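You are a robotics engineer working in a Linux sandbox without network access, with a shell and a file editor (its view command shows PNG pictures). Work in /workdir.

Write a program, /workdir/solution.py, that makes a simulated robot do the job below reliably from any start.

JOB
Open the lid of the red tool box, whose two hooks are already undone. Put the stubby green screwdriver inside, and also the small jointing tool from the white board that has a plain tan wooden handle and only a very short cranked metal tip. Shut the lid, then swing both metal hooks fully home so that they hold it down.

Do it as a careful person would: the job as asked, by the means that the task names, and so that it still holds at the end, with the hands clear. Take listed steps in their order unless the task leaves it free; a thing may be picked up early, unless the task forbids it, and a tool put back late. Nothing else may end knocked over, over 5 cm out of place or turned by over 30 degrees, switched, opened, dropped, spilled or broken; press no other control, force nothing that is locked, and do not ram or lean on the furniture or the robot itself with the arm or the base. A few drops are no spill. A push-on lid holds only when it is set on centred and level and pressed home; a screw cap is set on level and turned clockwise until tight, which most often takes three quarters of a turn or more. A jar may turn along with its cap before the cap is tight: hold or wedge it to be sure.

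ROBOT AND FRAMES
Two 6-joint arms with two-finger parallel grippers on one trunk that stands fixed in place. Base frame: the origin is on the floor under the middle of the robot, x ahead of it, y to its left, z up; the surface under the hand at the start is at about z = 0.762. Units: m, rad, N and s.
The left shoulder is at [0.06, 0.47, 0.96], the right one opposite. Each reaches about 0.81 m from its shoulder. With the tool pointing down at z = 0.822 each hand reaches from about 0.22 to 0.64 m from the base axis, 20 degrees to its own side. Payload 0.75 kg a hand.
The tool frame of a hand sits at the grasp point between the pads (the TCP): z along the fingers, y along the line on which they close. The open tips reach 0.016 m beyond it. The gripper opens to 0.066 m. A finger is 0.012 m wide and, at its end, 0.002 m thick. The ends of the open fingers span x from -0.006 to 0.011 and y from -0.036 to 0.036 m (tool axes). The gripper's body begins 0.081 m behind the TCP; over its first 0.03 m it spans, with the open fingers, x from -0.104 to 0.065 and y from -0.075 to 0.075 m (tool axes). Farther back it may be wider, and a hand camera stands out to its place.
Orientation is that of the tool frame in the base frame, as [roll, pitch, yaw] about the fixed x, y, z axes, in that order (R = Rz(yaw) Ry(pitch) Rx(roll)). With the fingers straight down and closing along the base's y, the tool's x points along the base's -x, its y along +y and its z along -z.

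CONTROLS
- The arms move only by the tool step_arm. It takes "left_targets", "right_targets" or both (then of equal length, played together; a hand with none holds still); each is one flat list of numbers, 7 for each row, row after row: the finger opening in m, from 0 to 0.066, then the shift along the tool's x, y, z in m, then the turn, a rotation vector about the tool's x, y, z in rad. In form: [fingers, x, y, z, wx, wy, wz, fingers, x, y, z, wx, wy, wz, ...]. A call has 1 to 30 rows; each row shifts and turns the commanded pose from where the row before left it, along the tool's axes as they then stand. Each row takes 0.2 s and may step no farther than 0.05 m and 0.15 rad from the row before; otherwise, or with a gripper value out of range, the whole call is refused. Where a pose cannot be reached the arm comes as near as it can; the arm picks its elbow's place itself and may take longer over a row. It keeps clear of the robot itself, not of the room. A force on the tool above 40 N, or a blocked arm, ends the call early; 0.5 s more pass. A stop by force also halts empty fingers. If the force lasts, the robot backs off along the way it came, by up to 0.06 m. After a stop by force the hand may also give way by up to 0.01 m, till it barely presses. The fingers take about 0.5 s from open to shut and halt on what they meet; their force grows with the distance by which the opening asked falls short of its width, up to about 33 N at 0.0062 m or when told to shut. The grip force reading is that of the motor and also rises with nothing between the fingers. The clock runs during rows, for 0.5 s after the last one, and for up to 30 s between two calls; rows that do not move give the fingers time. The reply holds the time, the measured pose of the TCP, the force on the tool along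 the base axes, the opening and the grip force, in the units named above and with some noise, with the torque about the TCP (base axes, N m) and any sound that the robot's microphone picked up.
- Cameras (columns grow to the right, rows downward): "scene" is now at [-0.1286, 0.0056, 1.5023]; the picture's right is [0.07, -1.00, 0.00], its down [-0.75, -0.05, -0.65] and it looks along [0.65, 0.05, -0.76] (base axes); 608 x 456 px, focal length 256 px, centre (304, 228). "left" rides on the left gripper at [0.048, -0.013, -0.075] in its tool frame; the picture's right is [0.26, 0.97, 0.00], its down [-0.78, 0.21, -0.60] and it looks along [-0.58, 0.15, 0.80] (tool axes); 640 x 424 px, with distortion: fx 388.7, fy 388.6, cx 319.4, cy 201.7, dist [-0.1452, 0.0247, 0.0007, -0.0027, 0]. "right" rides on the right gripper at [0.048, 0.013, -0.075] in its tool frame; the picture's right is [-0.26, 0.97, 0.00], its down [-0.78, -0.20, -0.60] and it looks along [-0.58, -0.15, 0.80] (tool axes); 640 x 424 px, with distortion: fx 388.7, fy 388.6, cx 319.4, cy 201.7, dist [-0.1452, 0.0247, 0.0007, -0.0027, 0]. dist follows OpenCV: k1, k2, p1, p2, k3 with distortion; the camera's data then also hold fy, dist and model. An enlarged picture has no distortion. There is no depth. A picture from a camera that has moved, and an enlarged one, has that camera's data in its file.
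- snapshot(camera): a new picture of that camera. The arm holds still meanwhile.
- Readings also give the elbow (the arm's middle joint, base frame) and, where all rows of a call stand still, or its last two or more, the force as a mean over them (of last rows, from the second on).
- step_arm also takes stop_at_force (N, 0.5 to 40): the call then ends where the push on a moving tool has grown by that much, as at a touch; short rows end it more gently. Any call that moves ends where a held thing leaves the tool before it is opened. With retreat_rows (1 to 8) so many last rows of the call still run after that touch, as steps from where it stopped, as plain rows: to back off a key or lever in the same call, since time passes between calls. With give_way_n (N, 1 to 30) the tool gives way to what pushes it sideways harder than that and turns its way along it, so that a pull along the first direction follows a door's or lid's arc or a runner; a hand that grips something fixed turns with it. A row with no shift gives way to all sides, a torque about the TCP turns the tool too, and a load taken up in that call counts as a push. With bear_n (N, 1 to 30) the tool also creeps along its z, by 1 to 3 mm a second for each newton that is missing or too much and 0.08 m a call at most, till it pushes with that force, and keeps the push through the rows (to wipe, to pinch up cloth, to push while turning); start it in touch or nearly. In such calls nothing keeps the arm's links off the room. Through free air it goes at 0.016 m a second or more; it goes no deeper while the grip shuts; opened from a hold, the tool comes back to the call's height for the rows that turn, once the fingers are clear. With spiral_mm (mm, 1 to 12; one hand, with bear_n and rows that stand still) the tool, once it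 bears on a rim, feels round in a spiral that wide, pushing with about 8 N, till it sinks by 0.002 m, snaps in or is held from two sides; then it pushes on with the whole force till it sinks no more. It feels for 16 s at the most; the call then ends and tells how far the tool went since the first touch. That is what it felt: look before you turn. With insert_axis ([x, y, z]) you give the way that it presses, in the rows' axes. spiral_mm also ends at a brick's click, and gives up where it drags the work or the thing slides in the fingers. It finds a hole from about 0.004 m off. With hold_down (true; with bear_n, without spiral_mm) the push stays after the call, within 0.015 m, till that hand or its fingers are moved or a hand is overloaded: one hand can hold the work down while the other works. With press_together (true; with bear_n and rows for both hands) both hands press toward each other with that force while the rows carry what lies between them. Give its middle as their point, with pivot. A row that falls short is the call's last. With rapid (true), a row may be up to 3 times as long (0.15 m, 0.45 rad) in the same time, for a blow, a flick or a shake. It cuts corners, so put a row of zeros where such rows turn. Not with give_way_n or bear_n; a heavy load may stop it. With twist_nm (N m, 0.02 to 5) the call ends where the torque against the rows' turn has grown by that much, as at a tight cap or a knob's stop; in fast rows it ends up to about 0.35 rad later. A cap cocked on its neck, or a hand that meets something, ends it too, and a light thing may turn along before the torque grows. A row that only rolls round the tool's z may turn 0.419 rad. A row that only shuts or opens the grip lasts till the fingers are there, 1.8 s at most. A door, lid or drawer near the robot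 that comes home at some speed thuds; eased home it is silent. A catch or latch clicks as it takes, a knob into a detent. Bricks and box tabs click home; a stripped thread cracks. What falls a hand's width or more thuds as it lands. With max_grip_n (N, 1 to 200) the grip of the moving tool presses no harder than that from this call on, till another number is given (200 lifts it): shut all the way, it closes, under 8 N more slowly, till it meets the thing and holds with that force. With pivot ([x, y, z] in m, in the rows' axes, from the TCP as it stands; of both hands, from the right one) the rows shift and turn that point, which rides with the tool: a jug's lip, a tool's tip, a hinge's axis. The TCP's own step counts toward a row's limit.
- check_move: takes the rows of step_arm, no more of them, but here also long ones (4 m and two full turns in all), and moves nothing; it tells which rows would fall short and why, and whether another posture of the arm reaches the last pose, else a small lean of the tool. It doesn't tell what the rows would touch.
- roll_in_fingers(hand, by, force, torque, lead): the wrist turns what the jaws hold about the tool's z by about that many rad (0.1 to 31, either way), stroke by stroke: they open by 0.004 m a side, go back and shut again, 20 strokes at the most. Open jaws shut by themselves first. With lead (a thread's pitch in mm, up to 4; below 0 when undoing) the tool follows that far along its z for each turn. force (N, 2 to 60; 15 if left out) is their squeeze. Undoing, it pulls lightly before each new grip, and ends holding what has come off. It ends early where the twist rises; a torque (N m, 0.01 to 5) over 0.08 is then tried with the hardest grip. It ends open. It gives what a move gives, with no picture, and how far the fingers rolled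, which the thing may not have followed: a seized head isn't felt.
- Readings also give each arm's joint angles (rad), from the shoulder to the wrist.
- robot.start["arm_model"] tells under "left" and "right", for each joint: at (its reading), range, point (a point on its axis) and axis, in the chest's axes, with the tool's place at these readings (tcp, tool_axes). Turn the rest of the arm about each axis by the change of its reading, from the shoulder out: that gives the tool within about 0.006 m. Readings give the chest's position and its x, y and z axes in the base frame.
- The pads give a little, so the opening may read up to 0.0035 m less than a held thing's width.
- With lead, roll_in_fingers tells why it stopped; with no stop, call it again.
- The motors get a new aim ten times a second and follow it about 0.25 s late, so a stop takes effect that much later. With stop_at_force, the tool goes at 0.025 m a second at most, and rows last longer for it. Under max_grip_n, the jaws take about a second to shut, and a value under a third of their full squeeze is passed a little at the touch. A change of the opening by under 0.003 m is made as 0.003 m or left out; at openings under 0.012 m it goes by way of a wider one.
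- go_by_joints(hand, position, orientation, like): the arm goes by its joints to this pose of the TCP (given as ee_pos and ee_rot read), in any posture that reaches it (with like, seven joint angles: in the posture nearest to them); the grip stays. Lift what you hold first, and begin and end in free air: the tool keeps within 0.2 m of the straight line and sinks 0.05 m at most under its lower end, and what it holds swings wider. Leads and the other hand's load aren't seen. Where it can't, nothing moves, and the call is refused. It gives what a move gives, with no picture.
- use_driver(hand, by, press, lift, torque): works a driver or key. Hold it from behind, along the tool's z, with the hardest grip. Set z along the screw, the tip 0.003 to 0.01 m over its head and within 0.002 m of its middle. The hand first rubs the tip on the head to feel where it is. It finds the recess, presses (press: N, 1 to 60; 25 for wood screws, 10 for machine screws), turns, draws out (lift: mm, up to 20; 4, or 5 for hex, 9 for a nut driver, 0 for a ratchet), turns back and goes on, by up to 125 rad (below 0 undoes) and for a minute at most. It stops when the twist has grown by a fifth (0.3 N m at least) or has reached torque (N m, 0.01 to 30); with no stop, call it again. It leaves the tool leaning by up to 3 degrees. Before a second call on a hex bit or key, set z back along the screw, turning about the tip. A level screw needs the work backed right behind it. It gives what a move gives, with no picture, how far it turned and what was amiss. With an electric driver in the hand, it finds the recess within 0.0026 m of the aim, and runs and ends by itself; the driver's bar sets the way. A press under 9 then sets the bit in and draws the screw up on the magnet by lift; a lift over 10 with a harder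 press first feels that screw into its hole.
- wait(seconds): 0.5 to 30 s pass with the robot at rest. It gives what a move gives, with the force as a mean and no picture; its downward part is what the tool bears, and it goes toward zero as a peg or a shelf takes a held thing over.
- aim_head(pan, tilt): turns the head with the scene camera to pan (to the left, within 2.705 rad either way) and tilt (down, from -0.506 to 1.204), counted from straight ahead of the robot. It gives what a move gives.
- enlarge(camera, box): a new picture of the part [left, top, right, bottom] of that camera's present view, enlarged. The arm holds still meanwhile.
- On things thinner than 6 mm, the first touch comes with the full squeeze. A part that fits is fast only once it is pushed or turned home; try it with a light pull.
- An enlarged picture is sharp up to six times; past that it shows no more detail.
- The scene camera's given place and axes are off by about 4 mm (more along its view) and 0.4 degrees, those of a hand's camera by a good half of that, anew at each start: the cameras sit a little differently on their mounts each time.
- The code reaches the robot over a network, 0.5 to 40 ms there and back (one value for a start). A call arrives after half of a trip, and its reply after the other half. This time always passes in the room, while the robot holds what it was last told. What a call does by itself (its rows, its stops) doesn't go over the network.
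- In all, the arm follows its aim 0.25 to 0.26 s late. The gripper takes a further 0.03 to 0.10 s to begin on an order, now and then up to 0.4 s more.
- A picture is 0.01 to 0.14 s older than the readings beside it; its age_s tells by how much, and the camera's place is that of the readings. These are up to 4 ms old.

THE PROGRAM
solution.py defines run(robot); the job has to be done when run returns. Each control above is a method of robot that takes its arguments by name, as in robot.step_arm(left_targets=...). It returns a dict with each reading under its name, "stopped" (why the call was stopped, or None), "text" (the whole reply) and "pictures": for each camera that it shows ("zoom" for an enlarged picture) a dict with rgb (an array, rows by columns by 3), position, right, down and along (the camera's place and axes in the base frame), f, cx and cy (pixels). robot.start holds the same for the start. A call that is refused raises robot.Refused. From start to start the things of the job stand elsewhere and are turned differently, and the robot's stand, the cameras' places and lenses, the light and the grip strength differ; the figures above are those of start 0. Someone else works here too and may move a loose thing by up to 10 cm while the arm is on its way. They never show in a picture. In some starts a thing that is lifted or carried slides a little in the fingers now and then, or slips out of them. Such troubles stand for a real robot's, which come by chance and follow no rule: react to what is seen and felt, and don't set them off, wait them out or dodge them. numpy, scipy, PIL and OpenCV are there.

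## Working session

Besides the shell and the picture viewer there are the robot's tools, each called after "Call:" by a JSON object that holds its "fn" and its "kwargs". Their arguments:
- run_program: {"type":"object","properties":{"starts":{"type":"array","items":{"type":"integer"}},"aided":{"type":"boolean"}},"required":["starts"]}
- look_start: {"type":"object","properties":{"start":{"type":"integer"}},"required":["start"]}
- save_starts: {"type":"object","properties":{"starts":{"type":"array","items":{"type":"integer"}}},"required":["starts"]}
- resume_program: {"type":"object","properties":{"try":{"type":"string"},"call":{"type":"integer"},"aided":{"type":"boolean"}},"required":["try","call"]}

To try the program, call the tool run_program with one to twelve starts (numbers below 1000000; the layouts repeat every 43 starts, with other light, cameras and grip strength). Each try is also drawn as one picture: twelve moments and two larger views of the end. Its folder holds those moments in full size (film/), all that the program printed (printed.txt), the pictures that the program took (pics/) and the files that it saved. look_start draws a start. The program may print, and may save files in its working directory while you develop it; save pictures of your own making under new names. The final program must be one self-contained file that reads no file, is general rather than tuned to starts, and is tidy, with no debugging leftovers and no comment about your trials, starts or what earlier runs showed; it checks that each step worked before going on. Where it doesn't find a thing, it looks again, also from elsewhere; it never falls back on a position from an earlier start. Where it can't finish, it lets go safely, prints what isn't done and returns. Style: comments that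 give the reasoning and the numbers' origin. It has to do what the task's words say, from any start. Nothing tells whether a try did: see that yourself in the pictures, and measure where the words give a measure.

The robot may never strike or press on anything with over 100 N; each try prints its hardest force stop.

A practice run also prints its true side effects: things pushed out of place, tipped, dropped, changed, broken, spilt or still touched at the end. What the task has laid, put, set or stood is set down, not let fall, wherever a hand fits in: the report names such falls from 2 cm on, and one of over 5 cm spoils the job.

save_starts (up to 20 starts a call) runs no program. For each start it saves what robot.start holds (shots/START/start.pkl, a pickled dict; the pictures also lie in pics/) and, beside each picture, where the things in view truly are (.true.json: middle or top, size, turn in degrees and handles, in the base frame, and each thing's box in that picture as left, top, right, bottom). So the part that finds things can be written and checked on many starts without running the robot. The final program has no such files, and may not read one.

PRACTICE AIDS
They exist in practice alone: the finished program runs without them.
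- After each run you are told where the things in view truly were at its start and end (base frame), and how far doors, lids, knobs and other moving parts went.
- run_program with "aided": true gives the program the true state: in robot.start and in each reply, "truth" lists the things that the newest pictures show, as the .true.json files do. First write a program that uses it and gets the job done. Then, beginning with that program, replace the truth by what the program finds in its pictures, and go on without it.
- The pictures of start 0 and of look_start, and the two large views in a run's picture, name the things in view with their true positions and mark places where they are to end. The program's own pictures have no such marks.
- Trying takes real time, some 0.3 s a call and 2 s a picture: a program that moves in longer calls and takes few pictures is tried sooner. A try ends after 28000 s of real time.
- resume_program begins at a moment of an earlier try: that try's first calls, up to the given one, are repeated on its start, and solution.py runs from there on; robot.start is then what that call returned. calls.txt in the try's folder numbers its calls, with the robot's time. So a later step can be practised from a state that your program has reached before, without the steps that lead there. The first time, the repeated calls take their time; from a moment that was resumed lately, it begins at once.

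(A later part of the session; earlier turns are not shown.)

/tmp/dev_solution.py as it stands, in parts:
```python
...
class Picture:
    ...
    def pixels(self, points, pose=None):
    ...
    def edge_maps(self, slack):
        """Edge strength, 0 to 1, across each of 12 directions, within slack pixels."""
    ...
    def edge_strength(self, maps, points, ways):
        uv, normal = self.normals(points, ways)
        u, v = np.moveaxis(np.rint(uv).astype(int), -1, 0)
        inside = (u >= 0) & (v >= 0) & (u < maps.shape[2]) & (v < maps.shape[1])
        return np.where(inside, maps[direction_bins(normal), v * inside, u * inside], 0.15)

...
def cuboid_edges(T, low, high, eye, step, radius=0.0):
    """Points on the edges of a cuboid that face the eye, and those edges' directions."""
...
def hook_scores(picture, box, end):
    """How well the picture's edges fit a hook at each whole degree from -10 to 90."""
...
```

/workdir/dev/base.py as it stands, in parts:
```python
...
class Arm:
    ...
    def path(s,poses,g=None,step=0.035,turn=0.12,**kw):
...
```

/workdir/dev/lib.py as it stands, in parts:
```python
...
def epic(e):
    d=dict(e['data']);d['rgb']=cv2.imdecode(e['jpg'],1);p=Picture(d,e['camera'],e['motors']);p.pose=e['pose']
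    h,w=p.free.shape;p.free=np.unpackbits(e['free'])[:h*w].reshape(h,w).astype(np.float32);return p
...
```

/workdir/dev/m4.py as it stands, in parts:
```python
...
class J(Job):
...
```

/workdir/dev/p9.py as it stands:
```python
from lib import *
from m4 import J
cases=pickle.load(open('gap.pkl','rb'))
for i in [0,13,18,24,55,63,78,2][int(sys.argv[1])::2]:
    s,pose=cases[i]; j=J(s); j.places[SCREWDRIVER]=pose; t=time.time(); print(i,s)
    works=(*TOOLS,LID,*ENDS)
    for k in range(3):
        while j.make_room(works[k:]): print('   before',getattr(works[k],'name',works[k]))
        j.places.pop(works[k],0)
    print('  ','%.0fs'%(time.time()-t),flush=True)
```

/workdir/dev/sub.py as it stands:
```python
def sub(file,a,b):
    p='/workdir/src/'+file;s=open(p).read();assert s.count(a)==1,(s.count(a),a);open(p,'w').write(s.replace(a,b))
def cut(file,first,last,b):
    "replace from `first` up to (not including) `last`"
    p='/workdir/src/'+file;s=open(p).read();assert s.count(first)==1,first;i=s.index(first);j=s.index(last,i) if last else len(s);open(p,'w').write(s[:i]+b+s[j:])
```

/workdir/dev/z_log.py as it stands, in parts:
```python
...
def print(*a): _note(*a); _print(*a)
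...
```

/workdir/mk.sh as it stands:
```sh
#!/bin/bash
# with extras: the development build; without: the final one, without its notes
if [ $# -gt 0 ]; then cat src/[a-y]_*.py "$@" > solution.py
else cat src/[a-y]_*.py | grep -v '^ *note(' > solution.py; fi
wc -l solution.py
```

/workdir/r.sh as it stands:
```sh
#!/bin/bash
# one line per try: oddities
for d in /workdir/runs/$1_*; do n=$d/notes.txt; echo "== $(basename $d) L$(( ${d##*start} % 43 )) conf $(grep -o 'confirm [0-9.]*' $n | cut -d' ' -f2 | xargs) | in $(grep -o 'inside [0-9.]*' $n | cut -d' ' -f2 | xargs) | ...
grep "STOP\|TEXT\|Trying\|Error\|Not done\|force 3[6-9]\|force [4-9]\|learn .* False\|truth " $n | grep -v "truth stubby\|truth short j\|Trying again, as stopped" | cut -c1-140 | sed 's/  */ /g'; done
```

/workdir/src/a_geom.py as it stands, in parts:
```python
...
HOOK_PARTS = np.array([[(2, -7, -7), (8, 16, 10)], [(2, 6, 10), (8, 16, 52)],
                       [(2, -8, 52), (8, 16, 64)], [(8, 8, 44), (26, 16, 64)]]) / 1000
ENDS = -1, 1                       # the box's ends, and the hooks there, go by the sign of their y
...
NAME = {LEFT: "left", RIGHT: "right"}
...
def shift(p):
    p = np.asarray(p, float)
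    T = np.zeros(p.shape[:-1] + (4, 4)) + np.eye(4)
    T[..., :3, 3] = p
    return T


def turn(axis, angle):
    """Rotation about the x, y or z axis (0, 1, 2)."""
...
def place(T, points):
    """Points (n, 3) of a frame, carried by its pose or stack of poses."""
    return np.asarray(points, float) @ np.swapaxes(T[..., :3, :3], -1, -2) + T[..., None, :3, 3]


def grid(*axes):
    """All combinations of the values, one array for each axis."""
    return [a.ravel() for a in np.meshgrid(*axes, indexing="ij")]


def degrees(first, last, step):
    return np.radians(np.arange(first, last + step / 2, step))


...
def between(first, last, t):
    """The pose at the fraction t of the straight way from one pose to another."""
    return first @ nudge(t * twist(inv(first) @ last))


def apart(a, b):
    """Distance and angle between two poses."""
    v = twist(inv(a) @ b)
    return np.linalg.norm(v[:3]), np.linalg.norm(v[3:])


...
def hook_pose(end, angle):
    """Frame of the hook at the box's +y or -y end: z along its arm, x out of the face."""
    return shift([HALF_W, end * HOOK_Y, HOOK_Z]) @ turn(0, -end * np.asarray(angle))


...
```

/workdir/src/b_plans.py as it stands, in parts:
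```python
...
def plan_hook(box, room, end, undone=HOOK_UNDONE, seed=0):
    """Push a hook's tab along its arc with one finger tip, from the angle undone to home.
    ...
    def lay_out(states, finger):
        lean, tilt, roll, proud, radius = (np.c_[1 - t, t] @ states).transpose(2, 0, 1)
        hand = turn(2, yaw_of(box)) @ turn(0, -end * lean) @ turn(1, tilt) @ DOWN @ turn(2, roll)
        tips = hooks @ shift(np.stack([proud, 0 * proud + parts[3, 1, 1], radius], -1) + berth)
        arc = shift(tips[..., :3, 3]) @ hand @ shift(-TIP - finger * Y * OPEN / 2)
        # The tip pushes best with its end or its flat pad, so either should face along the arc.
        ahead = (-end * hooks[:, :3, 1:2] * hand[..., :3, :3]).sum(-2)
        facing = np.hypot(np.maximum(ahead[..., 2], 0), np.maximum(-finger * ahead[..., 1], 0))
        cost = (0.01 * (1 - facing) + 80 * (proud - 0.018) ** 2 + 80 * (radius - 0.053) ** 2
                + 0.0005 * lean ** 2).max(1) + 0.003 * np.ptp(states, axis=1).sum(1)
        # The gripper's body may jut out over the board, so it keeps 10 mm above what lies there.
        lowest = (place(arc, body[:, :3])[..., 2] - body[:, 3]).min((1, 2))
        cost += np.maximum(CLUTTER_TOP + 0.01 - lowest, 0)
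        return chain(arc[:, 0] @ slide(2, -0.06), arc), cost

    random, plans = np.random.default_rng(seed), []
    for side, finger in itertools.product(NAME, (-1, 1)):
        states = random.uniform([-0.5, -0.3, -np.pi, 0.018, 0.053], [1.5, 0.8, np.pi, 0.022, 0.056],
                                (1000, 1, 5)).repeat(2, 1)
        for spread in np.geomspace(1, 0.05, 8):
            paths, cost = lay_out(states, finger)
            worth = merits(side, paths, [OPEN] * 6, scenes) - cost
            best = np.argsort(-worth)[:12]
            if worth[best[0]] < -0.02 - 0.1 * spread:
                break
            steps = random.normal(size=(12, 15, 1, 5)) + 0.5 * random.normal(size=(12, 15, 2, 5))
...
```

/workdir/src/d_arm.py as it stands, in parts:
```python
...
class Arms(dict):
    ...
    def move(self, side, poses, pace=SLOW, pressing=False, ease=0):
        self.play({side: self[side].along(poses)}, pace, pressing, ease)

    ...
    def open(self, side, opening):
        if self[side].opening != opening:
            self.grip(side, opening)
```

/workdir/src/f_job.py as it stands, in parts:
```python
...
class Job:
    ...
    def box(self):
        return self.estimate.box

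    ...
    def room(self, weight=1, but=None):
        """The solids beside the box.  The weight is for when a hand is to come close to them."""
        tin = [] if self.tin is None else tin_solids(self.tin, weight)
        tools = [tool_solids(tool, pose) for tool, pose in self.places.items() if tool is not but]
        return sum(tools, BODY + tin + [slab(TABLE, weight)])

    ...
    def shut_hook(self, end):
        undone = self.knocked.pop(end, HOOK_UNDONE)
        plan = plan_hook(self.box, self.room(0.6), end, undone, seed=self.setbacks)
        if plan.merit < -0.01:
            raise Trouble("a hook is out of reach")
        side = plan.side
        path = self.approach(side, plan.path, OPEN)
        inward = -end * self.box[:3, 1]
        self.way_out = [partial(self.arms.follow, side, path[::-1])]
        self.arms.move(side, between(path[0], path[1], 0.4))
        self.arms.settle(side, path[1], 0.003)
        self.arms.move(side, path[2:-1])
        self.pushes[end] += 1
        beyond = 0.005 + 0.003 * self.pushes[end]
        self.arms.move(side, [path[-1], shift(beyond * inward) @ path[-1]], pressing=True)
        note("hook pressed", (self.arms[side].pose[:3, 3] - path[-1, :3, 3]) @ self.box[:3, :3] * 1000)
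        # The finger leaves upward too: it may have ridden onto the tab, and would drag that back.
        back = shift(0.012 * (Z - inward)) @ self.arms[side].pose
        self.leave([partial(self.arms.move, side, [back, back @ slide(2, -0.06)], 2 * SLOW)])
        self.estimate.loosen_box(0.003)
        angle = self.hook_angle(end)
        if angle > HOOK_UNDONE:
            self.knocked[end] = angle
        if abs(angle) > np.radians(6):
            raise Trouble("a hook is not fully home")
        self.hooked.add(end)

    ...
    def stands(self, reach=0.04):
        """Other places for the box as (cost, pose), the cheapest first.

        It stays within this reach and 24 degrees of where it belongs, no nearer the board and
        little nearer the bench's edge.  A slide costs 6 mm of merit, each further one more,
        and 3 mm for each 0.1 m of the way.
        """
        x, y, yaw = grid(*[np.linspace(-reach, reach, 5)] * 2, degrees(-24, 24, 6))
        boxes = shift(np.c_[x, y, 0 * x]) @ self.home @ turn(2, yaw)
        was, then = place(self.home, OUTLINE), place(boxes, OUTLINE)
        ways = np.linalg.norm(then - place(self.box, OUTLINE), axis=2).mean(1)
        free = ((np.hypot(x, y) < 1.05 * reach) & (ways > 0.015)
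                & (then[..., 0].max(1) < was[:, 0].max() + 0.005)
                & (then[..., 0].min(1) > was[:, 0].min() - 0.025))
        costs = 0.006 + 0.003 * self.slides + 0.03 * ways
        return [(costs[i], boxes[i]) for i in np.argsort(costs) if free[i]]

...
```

```bash
cat /tmp/bash_jobs.1000/a79bb037dab4/stdout | tr -d '\0' | head -50; cat /tmp/bash_jobs.1000/a79bb037dab4/stderr; cd /workdir/dev; export OMP_NUM_THREADS=1; (timeout 550 python p9.py 0 > /tmp/c0 & timeout 550 python p9.py 1 > /tmp/c1; wait); cat /tmp/c0 /tmp/c1
```

```text
0 [21, -1000, 16, 25, 4] goal [0. 0.] 6.0 [26, 18, 10, 17, 25, 12] before screwdriver
4 [15, -16, 18, 25, -33] goal [-20. 20.] 12.0 [25, 19, 11, 18, 26, 10] before screwdriver
10 [21, -1000, 17, 25, -41] goal [0. 0.] 24.0 [23, 21, 11, 17, 25, 14] before screwdriver
15 [17, 15, 5, 11, 25]
21 [10, -1000, 17, 25, -18] goal [-20. 0.] 24.0 [-3, 9, 11, 17, 23, 2] before screwdriver
25 [10, -4, 18, 25, -65] goal [-20. 0.] 18.0 [26, 9, 10, 12, 14, 18] before screwdriver
34 [21, 15, 7, 10, 16]
36 [21, 10, 14, 25, 15]
40 [19, 11, 17, 25, 3]
1 [14, 13, 18, 25, 19]
6 [18, 4, 2, -35, 12] goal [-40. 0.] -12.0 [26, 19, 11, 9, 10, 8] before screwdriver
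13 [8, 11, 17, 22, 3]
20 [9, 10, 2, 4, -5] goal [-20. -20.] 0.0 [26, 12, 12, 5, 9, 2] before screwdriver
23 [17, 4, 18, 25, -19] goal [-20. 0.] 12.0 [26, 19, 11, 18, 25, 12] before screwdriver
29 [13, 15, 14, 17, 24]
35 [12, 13, 6, 10, 24]
39 [14, 10, 9, 5, 25] 
real	14m13.383s
user	19m26.267s
sys	0m25.118s
0 11
   goal [  0. -80.] -0.0 [26, 18, 16, 17, 26, 26]
   before screwdriver
   goal [  0. -40.] -0.0 [26, 15, 17, 25, 26]
   before jointer
   170s
18 32
   goal [-40. -40.] -12.0 [26, 18, 6, 17, 24, 17]
   before screwdriver
   goal [-20. -20.] -12.0 [26, 18, 17, 25, 19]
   before jointer
   66s
55 33
   goal [  0. -40.] -24.0 [26, 11, 7, 17, 24, 18]
   before screwdriver
   62s
78 11
   goal [  0. -80.] -0.0 [26, 18, 8, 17, 26, 26]
   before screwdriver
   goal [  0. -40.] -0.0 [26, 15, 17, 25, 26]
   before jointer
   185s
13 32
   goal [  0. -80.] -12.0 [26, 13, 7, 17, 25, 16]
   before screwdriver
   goal [  0. -40.] -12.0 [26, 18, 17, 25, 19]
   before jointer
   142s
24 11
   goal [  0. -80.] -6.0 [26, 18, 5, 17, 24, 24]
   before screwdriver
   goal [  0. -40.] -6.0 [26, 17, 17, 25, 23]
   before jointer
   121s
63 5
   goal [ 40. -40.] 12.0 [26, 11, 5, 17, 24, 22]
   before screwdriver
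   goal [ 20. -20.] 12.0 [26, 15, 17, 24, 23]
   before jointer
   172s
```

```bash
cd /workdir/dev && cat > ed.py <<'E'
from sub import *
sub('f_job.py',"        and 3 mm for each 0.1 m of the way.\n","        and 3 mm for each 0.1 m that the box's walls then stand off their place.\n")
sub('f_job.py',"0.003 * self.slides + 0.03 * ways\n","0.003 * self.slides + 0.03 * np.linalg.norm(then - was, axis=2).mean(1)\n")
E
python ed.py; cd ..; ./mk.sh dev/z_log.py; awk 'length>100' src/f_job.py | grep -v "note("
```

```text
2176 solution.py
                print("Both tools are in the box, the lid is shut and both hooks are home.  The box",
```

Call:
{"fn": "run_program", "kwargs": {"starts": [314,321,341,344,337,369,359,373], "aided": true}}

```text
start 314: the program ran to its end; ended at 436 s after 196 calls; force stops 0; side effects: none; picture: runs/043_start314/film.png
truly, at the start (base frame, m): tool box lid middle [0.443, -0.073, 0.915], turned to -0.0 degrees (shut 0.0, open 105.0); stubby screwdriver middle [0.38, 0.31, 0.939], turned -90.0 degrees; tool box middle [0.443, -0.073, 0.822], turned 85.0 degrees; short jointer middle [0.674, -0.333, 0.792], turned 67.0 degrees; lid middle [0.38, 0.31, 0.921], turned -90.0 degrees; emulsion tin middle [0.38, 0.31, 0.84], turned -90.0 degrees
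truly, at the end (base frame, m): tool box lid middle [0.444, -0.074, 0.915], turned to -0.0 degrees (shut 0.0, open 105.0); tool box middle [0.444, -0.074, 0.822], turned 90.0 degrees; right tool box hook middle [0.549, 0.045, 0.89], turned to 0.0 degrees (shut 0.0, open 80.0); left tool box hook middle [0.547, -0.193, 0.89], turned to 0.0 degrees (shut 0.0, open 80.0); lid middle [0.38, 0.31, 0.921], turned -90.0 degrees; emulsion tin middle [0.38, 0.31, 0.84], turned -90.0 degrees
truly, parts that move: tool box lid turns from 0 (shut) to 105 (open) degrees: -0 at the start, -0 to 105 on the way, -0 at the end; right tool box hook turns from 0 (shut) to 80 (open) degrees: 50 at the start, -0 to 51.5 on the way, 0 at the end; left tool box hook turns from 0 (shut) to 80 (open) degrees: 50.4 at the start, -0 to 51.4 on the way, 0 at the end; safety drawer slides from 0 (shut) to 330 (open) mm: 0 at the start, 0 to 0 on the way, 0 at the end
Both tools are in the box, the lid is shut and both hooks are home.  The box stands 0.7 cm from where it did.

start 321: the program ran to its end; ended at 515 s after 203 calls; force stops 0; side effects: none; picture: runs/043_start321/film.png
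truly, at the start (base frame, m): tool box lid middle [0.446, -0.123, 0.915], turned to -0.0 degrees (shut 0.0, open 105.0); stubby screwdriver middle [0.48, 0.21, 0.939], turned -90.0 degrees; tool box middle [0.446, -0.123, 0.822], turned 103.0 degrees; short jointer middle [0.774, -0.433, 0.792], turned 67.0 degrees; lid middle [0.48, 0.21, 0.921], turned -90.0 degrees; emulsion tin middle [0.48, 0.21, 0.84], turned -90.0 degrees
truly, at the end (base frame, m): tool box lid middle [0.431, -0.14, 0.915], turned to -0.0 degrees (shut 0.0, open 105.0); tool box middle [0.43, -0.14, 0.822], turned 103.0 degrees; right tool box hook middle [0.506, 0.002, 0.888], turned to 4.3 degrees (shut 0.0, open 80.0); left tool box hook middle [0.558, -0.233, 0.889], turned to 0.0 degrees (shut 0.0, open 80.0)
truly, parts that move: tool box lid turns from 0 (shut) to 105 (open) degrees: -0 at the start, -0 to 105 on the way, -0 at the end; right tool box hook turns from 0 (shut) to 80 (open) degrees: 50.3 at the start, 4.3 to 52 on the way, 4.3 at the end; safety drawer slides from 0 (shut) to 330 (open) mm: 0 at the start, 0 to 0 on the way, 0 at the end; left tool box hook turns from 0 (shut) to 80 (open) degrees: 50.7 at the start, -0 to 51.9 on the way, 0 at the end; fixings drawer slides from 0 (shut) to 330 (open) mm: 0 at the start, 0 to 0 on the way, 0 at the end
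Both tools are in the box, the lid is shut and both hooks are home.  The box stands 3.2 cm from where it did.

start 341: the program ran to its end; ended at 423 s after 210 calls; force stops 0; side effects: none; picture: runs/043_start341/film.png
truly, at the start (base frame, m): tool box lid middle [0.417, -0.069, 0.915], turned to -0.0 degrees (shut 0.0, open 105.0); stubby screwdriver middle [0.38, 0.31, 0.939], turned -90.0 degrees; tool box middle [0.417, -0.069, 0.822], turned 81.0 degrees; short jointer middle [0.674, -0.333, 0.792], turned 67.0 degrees; lid middle [0.38, 0.31, 0.921], turned -90.0 degrees; emulsion tin middle [0.38, 0.31, 0.84], turned -90.0 degrees
truly, at the end (base frame, m): tool box lid middle [0.412, -0.068, 0.915], turned to -0.0 degrees (shut 0.0, open 105.0); tool box middle [0.412, -0.068, 0.822], turned 85.0 degrees; right tool box hook middle [0.525, 0.043, 0.889], turned to 0.0 degrees (shut 0.0, open 80.0); left tool box hook middle [0.507, -0.194, 0.889], turned to 0.0 degrees (shut 0.0, open 80.0); lid middle [0.38, 0.31, 0.921], turned -90.0 degrees; emulsion tin middle [0.38, 0.31, 0.84], turned -90.0 degrees
truly, parts that move: tool box lid turns from 0 (shut) to 105 (open) degrees: -0 at the start, -0 to 105 on the way, -0 at the end; right tool box hook turns from 0 (shut) to 80 (open) degrees: 50.2 at the start, -0 to 51.9 on the way, 0 at the end; left tool box hook turns from 0 (shut) to 80 (open) degrees: 50.4 at the start, -0 to 51.9 on the way, 0 at the end
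Both tools are in the box, the lid is shut and both hooks are home.  The box stands 0.4 cm from where it did.

start 344: the program ran to its end; ended at 437 s after 213 calls; force stops 0; side effects: none; picture: runs/043_start344/film.png
truly, at the start (base frame, m): tool box lid middle [0.407, 0.034, 0.915], turned to -0.0 degrees (shut 0.0, open 105.0); stubby screwdriver middle [0.38, 0.41, 0.939], turned -90.0 degrees; tool box middle [0.407, 0.034, 0.822], turned 73.0 degrees; short jointer middle [0.674, -0.233, 0.792], turned 67.0 degrees; lid middle [0.38, 0.41, 0.921], turned -90.0 degrees; emulsion tin middle [0.38, 0.41, 0.84], turned -90.0 degrees
truly, at the end (base frame, m): tool box lid middle [0.408, 0.035, 0.915], turned to -0.0 degrees (shut 0.0, open 105.0); tool box middle [0.407, 0.035, 0.822], turned 78.0 degrees; right tool box hook middle [0.534, 0.13, 0.889], turned to 0.0 degrees (shut 0.0, open 80.0); left tool box hook middle [0.485, -0.103, 0.889], turned to 0.0 degrees (shut 0.0, open 80.0); lid middle [0.38, 0.41, 0.921], turned -90.0 degrees; emulsion tin middle [0.38, 0.41, 0.84], turned -90.0 degrees
truly, parts that move: tool box lid turns from 0 (shut) to 105 (open) degrees: -0 at the start, -0 to 105 on the way, -0 at the end; right tool box hook turns from 0 (shut) to 80 (open) degrees: 50.3 at the start, -0 to 52 on the way, 0 at the end; left tool box hook turns from 0 (shut) to 80 (open) degrees: 50.5 at the start, -0 to 52 on the way, 0 at the end
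Both tools are in the box, the lid is shut and both hooks are home.  The box stands 0.3 cm from where it did.

start 337: the program ran to its end; ended at 409 s after 185 calls; force stops 0; side effects: none; picture: runs/043_start337/film.png
truly, at the start (base frame, m): tool box lid middle [0.36, 0.052, 0.915], turned to -0.0 degrees (shut 0.0, open 105.0); stubby screwdriver middle [0.38, 0.41, 0.939], turned -90.0 degrees; tool box middle [0.36, 0.052, 0.822], turned 73.0 degrees; short jointer middle [0.674, -0.233, 0.792], turned 67.0 degrees; left tool box hook middle [0.417, -0.115, 0.869], turned to 50.3 degrees (shut 0.0, open 80.0); lid middle [0.38, 0.41, 0.921], turned -90.0 degrees; emulsion tin middle [0.38, 0.41, 0.84], turned -90.0 degrees; tan rag middle [0.563, -0.013, 0.765], its own corners [[0.588, 0.078, 0.769], [0.509, -0.044, 0.763], [0.59, -0.102, 0.767], [0.51, 0.018, 0.763]], 62% lying open
truly, at the end (base frame, m): tool box lid middle [0.359, 0.058, 0.915], turned to -0.0 degrees (shut 0.0, open 105.0); tool box middle [0.358, 0.058, 0.822], turned 73.0 degrees; right tool box hook middle [0.493, 0.141, 0.889], turned to 0.0 degrees (shut 0.0, open 80.0); left tool box hook middle [0.423, -0.087, 0.889], turned to 0.0 degrees (shut 0.0, open 80.0); lid middle [0.38, 0.41, 0.921], turned -90.0 degrees; emulsion tin middle [0.38, 0.41, 0.84], turned -90.0 degrees
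truly, parts that move: tool box lid turns from 0 (shut) to 105 (open) degrees: -0 at the start, -0 to 105 on the way, -0 at the end; left tool box hook turns from 0 (shut) to 80 (open) degrees: 50.3 at the start, -0 to 51.8 on the way, 0 at the end; right tool box hook turns from 0 (shut) to 80 (open) degrees: 50.3 at the start, -0 to 51.8 on the way, 0 at the end
Both tools are in the box, the lid is shut and both hooks are home.  The box stands 0.7 cm from where it did.

start 369: the program ran to its end; ended at 483 s after 212 calls; force stops 0; side effects: none; picture: runs/043_start369/film.png
truly, at the start (base frame, m): tool box lid middle [0.445, -0.15, 0.915], turned to -0.0 degrees (shut 0.0, open 105.0); stubby screwdriver middle [0.38, 0.21, 0.939], turned -90.0 degrees; tool box middle [0.445, -0.15, 0.822], turned 80.0 degrees; short jointer middle [0.674, -0.433, 0.792], turned 67.0 degrees; lid middle [0.38, 0.21, 0.921], turned -90.0 degrees; emulsion tin middle [0.38, 0.21, 0.84], turned -90.0 degrees
truly, at the end (base frame, m): tool box lid middle [0.428, -0.15, 0.915], turned to -0.0 degrees (shut 0.0, open 105.0); tool box middle [0.428, -0.15, 0.822], turned 97.0 degrees; right tool box hook middle [0.518, -0.02, 0.89], turned to 0.0 degrees (shut 0.0, open 80.0); left tool box hook middle [0.545, -0.256, 0.89], turned to 0.0 degrees (shut 0.0, open 80.0); lid middle [0.38, 0.21, 0.921], turned -90.0 degrees
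truly, parts that move: tool box lid turns from 0 (shut) to 105 (open) degrees: -0 at the start, -0 to 105 on the way, -0 at the end; right tool box hook turns from 0 (shut) to 80 (open) degrees: 50.2 at the start, -0 to 52.4 on the way, 0 at the end; left tool box hook turns from 0 (shut) to 80 (open) degrees: 50.2 at the start, -0 to 52.2 on the way, 0 at the end; safety drawer slides from 0 (shut) to 330 (open) mm: 0 at the start, 0 to 0 on the way, 0 at the end
Both tools are in the box, the lid is shut and both hooks are home.  The box stands 2.1 cm from where it did.

start 359: the program ran to its end; ended at 424 s after 191 calls; force stops 0; side effects: none; picture: runs/043_start359/film.png
truly, at the start (base frame, m): tool box lid middle [0.405, -0.068, 0.915], turned to -0.0 degrees (shut 0.0, open 105.0); stubby screwdriver middle [0.38, 0.31, 0.939], turned -90.0 degrees; tool box middle [0.404, -0.068, 0.822], turned 103.0 degrees; short jointer middle [0.674, -0.333, 0.792], turned 67.0 degrees; lid middle [0.38, 0.31, 0.921], turned -90.0 degrees; emulsion tin middle [0.38, 0.31, 0.84], turned -90.0 degrees
truly, at the end (base frame, m): tool box lid middle [0.405, -0.073, 0.915], turned to -0.0 degrees (shut 0.0, open 105.0); tool box middle [0.405, -0.073, 0.822], turned 102.0 degrees; right tool box hook middle [0.481, 0.066, 0.889], turned to 0.0 degrees (shut 0.0, open 80.0); left tool box hook middle [0.532, -0.167, 0.889], turned to 0.0 degrees (shut 0.0, open 80.0); lid middle [0.38, 0.31, 0.921], turned -90.0 degrees; emulsion tin middle [0.38, 0.31, 0.84], turned -90.0 degrees
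truly, parts that move: tool box lid turns from 0 (shut) to 105 (open) degrees: -0 at the start, -0 to 105 on the way, -0 at the end; right tool box hook turns from 0 (shut) to 80 (open) degrees: 50.2 at the start, -0 to 51.9 on the way, 0 at the end; left tool box hook turns from 0 (shut) to 80 (open) degrees: 50.3 at the start, -0 to 51.7 on the way, 0 at the end
Both tools are in the box, the lid is shut and both hooks are home.  The box stands 0.9 cm from where it did.

start 373: the program ran to its end; ended at 384 s after 189 calls; force stops 0; side effects: none; picture: runs/043_start373/film.png
truly, at the start (base frame, m): tool box lid middle [0.407, -0.062, 0.915], turned to -0.0 degrees (shut 0.0, open 105.0); stubby screwdriver middle [0.38, 0.31, 0.939], turned -90.0 degrees; tool box middle [0.407, -0.062, 0.822], turned 98.0 degrees; short jointer middle [0.674, -0.333, 0.792], turned 67.0 degrees; lid middle [0.38, 0.31, 0.921], turned -90.0 degrees; emulsion tin middle [0.38, 0.31, 0.84], turned -90.0 degrees
truly, at the end (base frame, m): tool box lid middle [0.403, -0.067, 0.915], turned to -0.0 degrees (shut 0.0, open 105.0); tool box middle [0.403, -0.067, 0.822], turned 98.0 degrees; right tool box hook middle [0.49, 0.064, 0.889], turned to 0.0 degrees (shut 0.0, open 80.0); left tool box hook middle [0.522, -0.172, 0.889], turned to 0.0 degrees (shut 0.0, open 80.0); lid middle [0.38, 0.31, 0.921], turned -90.0 degrees; emulsion tin middle [0.38, 0.31, 0.84], turned -90.0 degrees
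truly, parts that move: tool box lid turns from 0 (shut) to 105 (open) degrees: -0 at the start, -0 to 105 on the way, -0 at the end; left tool box hook turns from 0 (shut) to 80 (open) degrees: 50 at the start, -0 to 51.5 on the way, 0 at the end; right tool box hook turns from 0 (shut) to 80 (open) degrees: 50.4 at the start, -0 to 51.7 on the way, 0 at the end
Both tools are in the box, the lid is shut and both hooks are home.  The box stands 1.0 cm from where it did.
```

```bash
cd /workdir && ./r.sh 043; for d in runs/043_*; do echo -n "$(basename $d) L$(( ${d##*start} % 43 )) "; grep "hook pressed\|\] hook -\?1 " $d/notes.txt | sed 's/.*pressed//; s/.*hook -\?1 [0-9.]* [0-9.]* / -> /' | awk '{gsub(/[][]/,""); if ($1=="->") printf "%s | ", $2; else printf "(%.0f %.0f %.0f) ", $1,$2,$3}'; echo; done; grep shut_hook runs/043_start321/trace.txt | cut -c1-150 | tail -8;  grep shut_hook runs/043_start314/trace.txt | cut -c1-150 | tail -8
```

```text
== 043_start314 L13 conf 0.66 0.68 | in 0.86 0.63 | spotmin 0.48 | room 2 9 9 9 | hook 0.45 0.27 1;0.5 0.35 -4; cpu 110
[74] truth tool box [0.439, -0.076, 0.822] -> [0.445, -0.07, 0.822] 90.0
[88] learn -1 False 0 box [ 0.449 -0.07 ] 0.4 (array([4.4, 0.1]), 'lid', 105.0)
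[119] learn 1 False 0 box [ 0.448 -0.07 ] 0.7 (array([ 3.2, -0.2]), 'lid', 105.0)
[122] learn 1 False 0 box [ 0.448 -0.07 ] 0.7 (array([ 3.2, -0.2]), 'lid', 105.0)
[124] learn 1 False 0 box [ 0.448 -0.07 ] 0.7 (array([ 3.2, -0.2]), 'lid', 105.0)
== 043_start321 L20 conf 0.82 0.66 | in 0.69 0.59 | spotmin 0.42 | room -5 -7 -1 -1 | hook 0.39 0.26 0;0.49 0.32 3; cpu 333
[104] truth tool box [0.444, -0.125, 0.822] -> [0.431, -0.132, 0.822] 104.0
[118] learn 1 False 0 box [ 0.433 -0.133] 13.3 (array([ 3.3, -0.9]), 'lid', 105.0)
[121] learn 1 False 0 box [ 0.433 -0.133] 13.3 (array([ 3.3, -0.9]), 'lid', 105.0)
[123] learn 1 False 0 box [ 0.433 -0.133] 13.3 (array([ 3.3, -0.9]), 'lid', 105.0)
[126] force 36
[129] truth pointing jointer [0.881, -0.472, 0.792] -> [0.884, -0.485, 0.792] 39.0
[194] truth tool box [0.429, -0.134, 0.822] -> [0.43, -0.14, 0.822] 103.0
== 043_start337 L36 conf 0.76 0.74 | in 0.84 0.6 | spotmin 0.47 | room 9 9 9 | hook 0.53 0.2 0;0.44 0.3 2; cpu 114
[100] learn 1 False 0 box [0.358 0.052] -17.8 (array([ 0.9, -2.5]), 'lid', 105.0)
[103] learn 1 False 0 box [0.358 0.052] -17.8 (array([ 0.9, -2.5]), 'lid', 105.0)
[105] learn 1 False 0 box [0.358 0.052] -17.8 (array([ 0.9, -2.5]), 'lid', 105.0)
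[148] TEXT heard: thud
== 043_start341 L40 conf 0.75 0.68 | in 0.86 0.58 | spotmin 0.45 | room 2 9 9 9 | hook 0.45 0.25 0;0.45 0.3 -1; cpu 104
[126] learn 1 False 0 box [ 0.419 -0.071] -3.8 (array([ 4.1, -0.8]), 'lid', 105.0)
[129] learn 1 False 0 box [ 0.419 -0.071] -3.8 (array([ 4.1, -0.8]), 'lid', 105.0)
[131] learn 1 False 0 box [ 0.419 -0.071] -3.8 (array([ 4.1, -0.8]), 'lid', 105.0)
== 043_start344 L0 conf 0.82 0.7 | in 0.75 0.65 | spotmin 0.42 | room 2 7 9 9 | hook 0.51 0.23 1;0.49 0.32 0; cpu 112
[97] learn -1 False 0 box [0.413 0.03 ] -11.4 (array([ 4.9, -2.5]), 'lid', 105.0)
[99] learn -1 False 0 box [0.413 0.03 ] -11.4 (array([ 4.9, -2.5]), 'lid', 105.0)
[126] learn 1 False 0 box [0.413 0.03 ] -11.4 (array([ 4.9, -2.7]), 'lid', 105.0)
[129] learn 1 False 0 box [0.413 0.03 ] -11.4 (array([ 4.9, -2.7]), 'lid', 105.0)
[131] learn 1 False 0 box [0.413 0.03 ] -11.4 (array([ 4.9, -2.7]), 'lid', 105.0)
== 043_start359 L15 conf 0.76 0.7 | in 0.86 0.55 | spotmin 0.39 | room 3 3 8 | hook 0.43 0.26 1;0.4 0.25 4; cpu 126
[86] learn -1 False 0 box [ 0.407 -0.063] 13.5 (array([2.3, 5. ]), 'lid', 105.0)
[105] learn 1 False 0 box [ 0.408 -0.063] 13.5 (array([2.6, 4.7]), 'lid', 105.0)
[108] learn 1 False 0 box [ 0.408 -0.063] 13.5 (array([2.6, 4.7]), 'lid', 105.0)
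[110] learn 1 False 0 box [ 0.408 -0.063] 13.5 (array([2.6, 4.7]), 'lid', 105.0)
[154] TEXT heard: thud
== 043_start369 L25 conf 0.77 0.68 | in 0.73 0.62 | spotmin 0.46 | room 1 9 9 9 | hook 0.52 0.27 1;0.48 0.33 -2; cpu 183
[50] truth tool box [0.445, -0.15, 0.822] -> [0.436, -0.142, 0.822] 81.0
[131] learn 1 False 0 box [ 0.431 -0.147] 7.3 (array([ 2.6, -1.3]), 'lid', 105.0)
[134] learn 1 False 0 box [ 0.431 -0.147] 7.3 (array([ 2.6, -1.3]), 'lid', 105.0)
[136] learn 1 False 0 box [ 0.431 -0.147] 7.3 (array([ 2.6, -1.3]), 'lid', 105.0)
[146] learn 1 False 0 box [ 0.431 -0.147] 7.3 (array([ 2.6, -1.3]), 'lid', 105.0)
== 043_start373 L29 conf 0.81 0.67 | in 0.87 0.79 | spotmin 0.47 | room 9 9 9 | hook 0.49 0.25 0;0.49 0.28 1; cpu 89
[70] learn -1 False 0 box [ 0.403 -0.066] 7.9 (array([-0.2, 0.2]), 'lid', 105.0)
[101] learn 1 False 0 box [ 0.402 -0.066] 7.9 (array([-0.6, 0.5]), 'lid', 105.0)
[104] learn 1 False 0 box [ 0.402 -0.066] 7.9 (array([-0.6, 0.5]), 'lid', 105.0)
[106] learn 1 False 0 box [ 0.402 -0.066] 7.9 (array([-0.6, 0.5]), 'lid', 105.0)
043_start314 L13 (1 -0 -2) 1 | (5 -1 0) -4 | 
043_start321 L20 (0 -1 -0) 0 | (0 -9 14) 3 | 
043_start337 L36 (3 4 -1) 0 | (4 4 1) 2 | 
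043_start341 L40 (3 0 -1) 0 | (8 2 -0) -1 | 
043_start344 L0 (7 1 -4) 1 | (3 1 -1) 0 | 
043_start359 L15 (2 -1 1) 1 | (3 -5 -1) 4 | 
043_start369 L25 (1 -1 1) 1 | (3 -5 -2) -2 | 
043_start373 L29 (4 -2 1) 0 | (8 -2 2) 1 | 
180 shut_hook 6 r [ 584.  -278.5  991.5] box [ 429 -134  822] 104.0 lid -0.0 F 32 [52.0, 0.0]
188 shut_hook 1 l [ 269.5  556.7 1161.8] box [ 429 -134  822] 104.0 lid -0.0 F 1 [52.0, 0.0]
190 shut_hook 29 l [495.1  65.1 943.7] box [ 429 -134  822] 104.0 lid -0.0 F 23 [52.0, 0.0]
192 shut_hook 4 l [497.6  55.3 913.3] box [ 429 -134  822] 104.0 lid -0.0 F 5 [52.0, 0.0]
193 shut_hook 5 l [499.9  39.4 885.4] box [ 429 -134  822] 104.0 lid -0.0 F 23 [52.0, 0.0]
194 shut_hook 8 l [499.2  12.4 922.9] box [ 430 -140  822] 103.0 lid -0.0 F 27 [26.9, 0.0]
195 shut_hook 5 l [501.6 -10.4 949.8] box [ 430 -140  822] 103.0 lid -0.0 F 27 [4.3, 0.0]
196 shut_hook 6 l [ 492.    40.7 1006. ] box [ 430 -140  822] 103.0 lid -0.0 F 25 [4.3, 0.0]
173 shut_hook 7 r [ 545.9 -198.7  934.8] box [445 -69 822] 90.0 lid -0.0 F 24 [51.4, -0.0]
174 shut_hook 6 r [ 555.7 -265.   964.5] box [445 -69 822] 90.0 lid -0.0 F 11 [51.5, 0.0]
183 shut_hook 21 l [560.9 146.4 927.4] box [445 -69 822] 90.0 lid -0.0 F 24 [51.5, 0.0]
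185 shut_hook 4 l [560.2 122.6 913. ] box [445 -69 822] 90.0 lid -0.0 F 22 [51.5, 0.0]
186 shut_hook 5 l [558.5  95.2 889.1] box [445 -69 822] 90.0 lid -0.0 F 7 [51.5, 0.0]
187 shut_hook 14 l [547.8  67.5 933.3] box [445 -69 822] 90.0 lid -0.0 F 7 [12.5, 0.0]
188 shut_hook 6 l [550.2  52.6 940.5] box [444 -74 822] 90.0 lid -0.0 F 21 [-0.0, 0.0]
189 shut_hook 6 l [553.6 120.7 970.7] box [444 -74 822] 90.0 lid -0.0 F 27 [0.0, 0.0]
```

```bash
cd /workdir/dev && cat > k1.py <<'E'
from lib import *
D=[]
for d in sorted(glob.glob('/workdir/runs/0[34]*_start*')):
    if not os.path.exists(d+'/log.pkl'): continue
    try: E=pickle.load(open(d+'/log.pkl','rb'))
    except Exception: continue
    for i,e in enumerate(E):
        if e['what']=='hook_angle' and (i==0 or E[i-1]['what']!='hook_angle'):
            # which hook: nearest to the picture's middle
            p=epic(e); box=e['box']
            uv=[np.linalg.norm(p.pixels(place(box@hook_pose(end,0),[[0.01,0,0.04]]))[0]-p.rgb.shape[1::-1]*np.array([0.5,0.5])) for end in ENDS]
            end=ENDS[int(np.argmin(uv))]; c=place(box@hook_pose(end,0),[[0.01,0,0.04]])[0]
            H=[t for n,t in e['truth'].items() if 'hook' in n and 'now' in t and t['call']==e['call']]
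            if not H: continue
            t=min(H,key=lambda t:np.linalg.norm(np.array(t['centre'])-c))
            if np.linalg.norm(np.array(t['centre'])-c)>0.08: continue
            D.append((os.path.basename(d),{k:e[k] for k in ('data','jpg','camera','motors','pose','free','box')},end,t['now']))
pickle.dump(D,open('hooks.pkl','wb')); print(len(D),sum(d[1]['camera']==0 for d in D),sorted(round(d[3]) for d in D if abs(d[3])>1))
E
python k1.py
```

```text
136 57 [4, 13, 18, 19, 78, 80, 80, 80]
```

```bash
cd /workdir/dev && cat > k2.py <<'E'
from lib import *
D=pickle.load(open('hooks.pkl','rb'))
def scores2(picture,box,end,slack,reach=0.004,step=0.001):
    maps=picture.edge_maps(slack); out=[]
    moves=np.array(grid([0],*[np.arange(-reach,reach+1e-4,step)]*2)).T@box[:3,:3].T
    for angle in degrees(-10,90,1):
        T=box@hook_pose(end,angle)
        edges=[cuboid_edges(T,low,high,picture.eye,0.002) for low,high in HOOK_PARTS*[1,end,1]]
        points,ways=(np.concatenate(e) for e in zip(*edges))
        out.append(picture.edge_strength(maps,points+moves[:,None],ways).mean(1).max())
    return np.array(out)
R=[]
for name,e,end,true in D[int(sys.argv[1])::2]:
    p=epic(e); t=time.time()
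    r=[hook_scores(p,e['box'],end)]+[scores2(p,e['box'],end,s) for s in (0,1)]
    R.append((name,e['camera'],true,[int(x.argmax()-10) for x in r],[round(float(x.max()-np.median(x)),2) for x in r]))
pickle.dump(R,open('/tmp/k%s.pkl'%sys.argv[1],'wb')); print(time.time()-t)
E
cat > k3.py <<'E'
import pickle,numpy as np,collections
R=sum((pickle.load(open('/tmp/k%d.pkl'%i,'rb')) for i in (0,1)),[])
for head in (True,False):
  for k in range(len(R[0][3])):
    c=collections.Counter(round(r[3][k]-r[2]) for r in R if (r[1]==0)==head)
    print('head' if head else 'hand',k,sorted(c.items()))
print([(r[0],r[2],r[3]) for r in R if r[2]>1])
E
export OMP_NUM_THREADS=1; python k2.py 0 & python k2.py 1; wait; python k3.py
```

```text
1.2484428882598877
1.3240506649017334
head 0 [(-6, 1), (-1, 2), (0, 10), (1, 40), (2, 4)]
head 1 [(-4, 4), (-3, 4), (-2, 7), (-1, 28), (0, 13), (1, 1)]
head 2 [(-4, 1), (-3, 1), (-2, 6), (-1, 33), (0, 15), (1, 1)]
hand 0 [(-4, 1), (-3, 1), (-2, 6), (-1, 14), (0, 24), (1, 23), (2, 6), (3, 2), (4, 2)]
hand 1 [(-8, 1), (-7, 1), (-4, 1), (-3, 5), (-2, 11), (-1, 28), (0, 21), (1, 3), (2, 3), (3, 2), (4, 1), (5, 1), (90, 1)]
hand 2 [(-7, 1), (-5, 1), (-4, 2), (-3, 5), (-2, 23), (-1, 24), (0, 17), (1, 4), (2, 1), (3, 1)]
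[('041_start320', 79.8, [74, 77, 76]), ('041_start320', 79.8, [81, 76, 78]), ('042_start321', 13.4, [12, 12, 11]), ('042_start321', 18.7, [17, 16, 17]), ('041_start320', 78.5, [79, 75, 76]), ('041_start320', 79.8, [81, 78, 78]), ('042_start321', 18.0, [18, 10, 11]), ('043_start321', 4.3, [3, 3, 3])]
```

```bash
cd /workdir/dev && cat > ed.py <<'E'
from sub import *
sub('f_job.py',"was[:, 0].min() - 0.025))","was[:, 0].min() - 0.045))")
sub('b_plans.py',"80 * (radius - 0.053) ** 2","80 * (radius - 0.051) ** 2")
sub('b_plans.py',"np.pi, 0.018, 0.053], [1.5","np.pi, 0.018, 0.051], [1.5")
sub('f_job.py',"""        self.arms.move(side, path[2:-1])
        self.pushes[end] += 1
""","""        self.arms.move(side, path[2:-1])
        self.arms.move(side, between(path[-2], path[-1], 0.5))     # each stop corrects the lag
        self.pushes[end] += 1
""")
sub('f_job.py',"""        if abs(angle) > np.radians(6):
""","""        # The measure errs by up to 4 degrees.  The oftener a hook was pushed, the likelier that is.
        if not -6.5 < np.degrees(angle) < 2.5 + self.pushes[end]:
""")
sub('f_job.py','''                print("Both tools are in the box, the lid is shut and both hooks are home.  The box",
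                      f"stands {100 * apart(job.home, job.box)[0]:.1f} cm from where it did.")
''','''                print("Both tools are in the box, the lid is shut and both hooks are home.",
                      f"The box stands {100 * apart(job.home, job.box)[0]:.1f} cm from its place.")
''')
E
python ed.py;  export OMP_NUM_THREADS=1; L="[20,21,6,25,4,23]"; time (timeout 570 python m4.py 0 "$L" > /tmp/a0 & timeout 570 python m4.py 1 "$L" > /tmp/a1; wait); cat /tmp/a0 /tmp/a1 | grep -v "s {" | tr '\n' ' ' | sed 's/ \([0-9]* \[\)/\n\1/g; s/  */ /g'
```

```text
20 [9, 10, 2, 3, -6] goal [-40. 0.] 0.0 [26, 10, 11, 10, 12, 2] before screwdriver
6 [18, 4, 2, -35, 12] goal [-40. 0.] -12.0 [26, 19, 11, 9, 9, 8] before screwdriver
4 [15, -16, 18, 25, -30] goal [-40. 0.] 12.0 [26, 19, 11, 18, 25, 10] before screwdriver
21 [10, -1000, 17, 25, -19] goal [-20. 0.] 24.0 [-3, 9, 11, 17, 23, 2] before screwdriver
25 [10, -4, 18, 25, -64] goal [-20. 0.] 18.0 [26, 9, 10, 12, 13, 18] before screwdriver
23 [17, 4, 18, 25, -19] goal [-20. 0.] 12.0 [26, 19, 11, 18, 25, 11] before screwdriver 
real	5m23.040s
user	9m52.286s
sys	0m13.061s
```

```bash
cd /workdir/dev && cat > h7.py <<'E'
from lib import *
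from m4 import J
j=J(20); j.places={}
for dx,dy in [(-20,-20),(-30,-20),(-20,-30),(-40,0),(-30,0),(0,-30)][int(sys.argv[1])::2]:
    line='%d %d'%(dx,dy)
    for yaw in (-12,-6,0,6,12,18):
        b=shift([dx/1000,dy/1000,0])@j.home@turn(2,np.radians(yaw))
        P=[plan_hook(b,j.room(0.6),e) for e in ENDS]
        line+=' | %3.0f %3.0f%s'%(P[0].merit*1000+5,P[1].merit*1000+5,NAME[P[1].side][0])
    print(line,flush=True)
E
export OMP_NUM_THREADS=1; python h7.py 0 > /tmp/a0 & python h7.py 1 > /tmp/a1; wait; cat /tmp/a0 /tmp/a1
```

```text
-20 -20 |  21 -18l |  13  -8l |  10   0l |  -2   8l | -13  12l | -35  12l
-20 -30 |  20 -14l |  14  -6l |  10  -0l |  -2   6l | -19  10l | -35  13l
-30 0 |  22 -13l |  16  -1l |  11  -0l |   4  -2l | -11  -0l | -29   8l
-30 -20 |  22 -14l |  16  -4l |  12   3l |   3   8l |  -8  13l | -24  13l
-40 0 |  24  -9l |  17   2l |  12   2l |   7   1l |  -7   2l | -21  12l
0 -30 |  17 -12l |  12 -14l |   4  -4l | -10   1l | -28   7l | -39  11l
```

```bash
cd /workdir/dev && python - <<'E'
from sub import *
sub('f_job.py',"was[:, 0].min() - 0.045))","was[:, 0].min() - 0.025))")
E
cd ..; ./mk.sh dev/z_log.py; awk 'length>100' src/*.py | grep -v "note("; python -c "
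print([(s,s%43) for s in (364,365,350,348,367,354,378,383,346,352,361,375)])"
```

```text
2178 solution.py
[(364, 20), (365, 21), (350, 6), (348, 4), (367, 23), (354, 10), (378, 34), (383, 39), (346, 2), (352, 8), (361, 17), (375, 31)]
```

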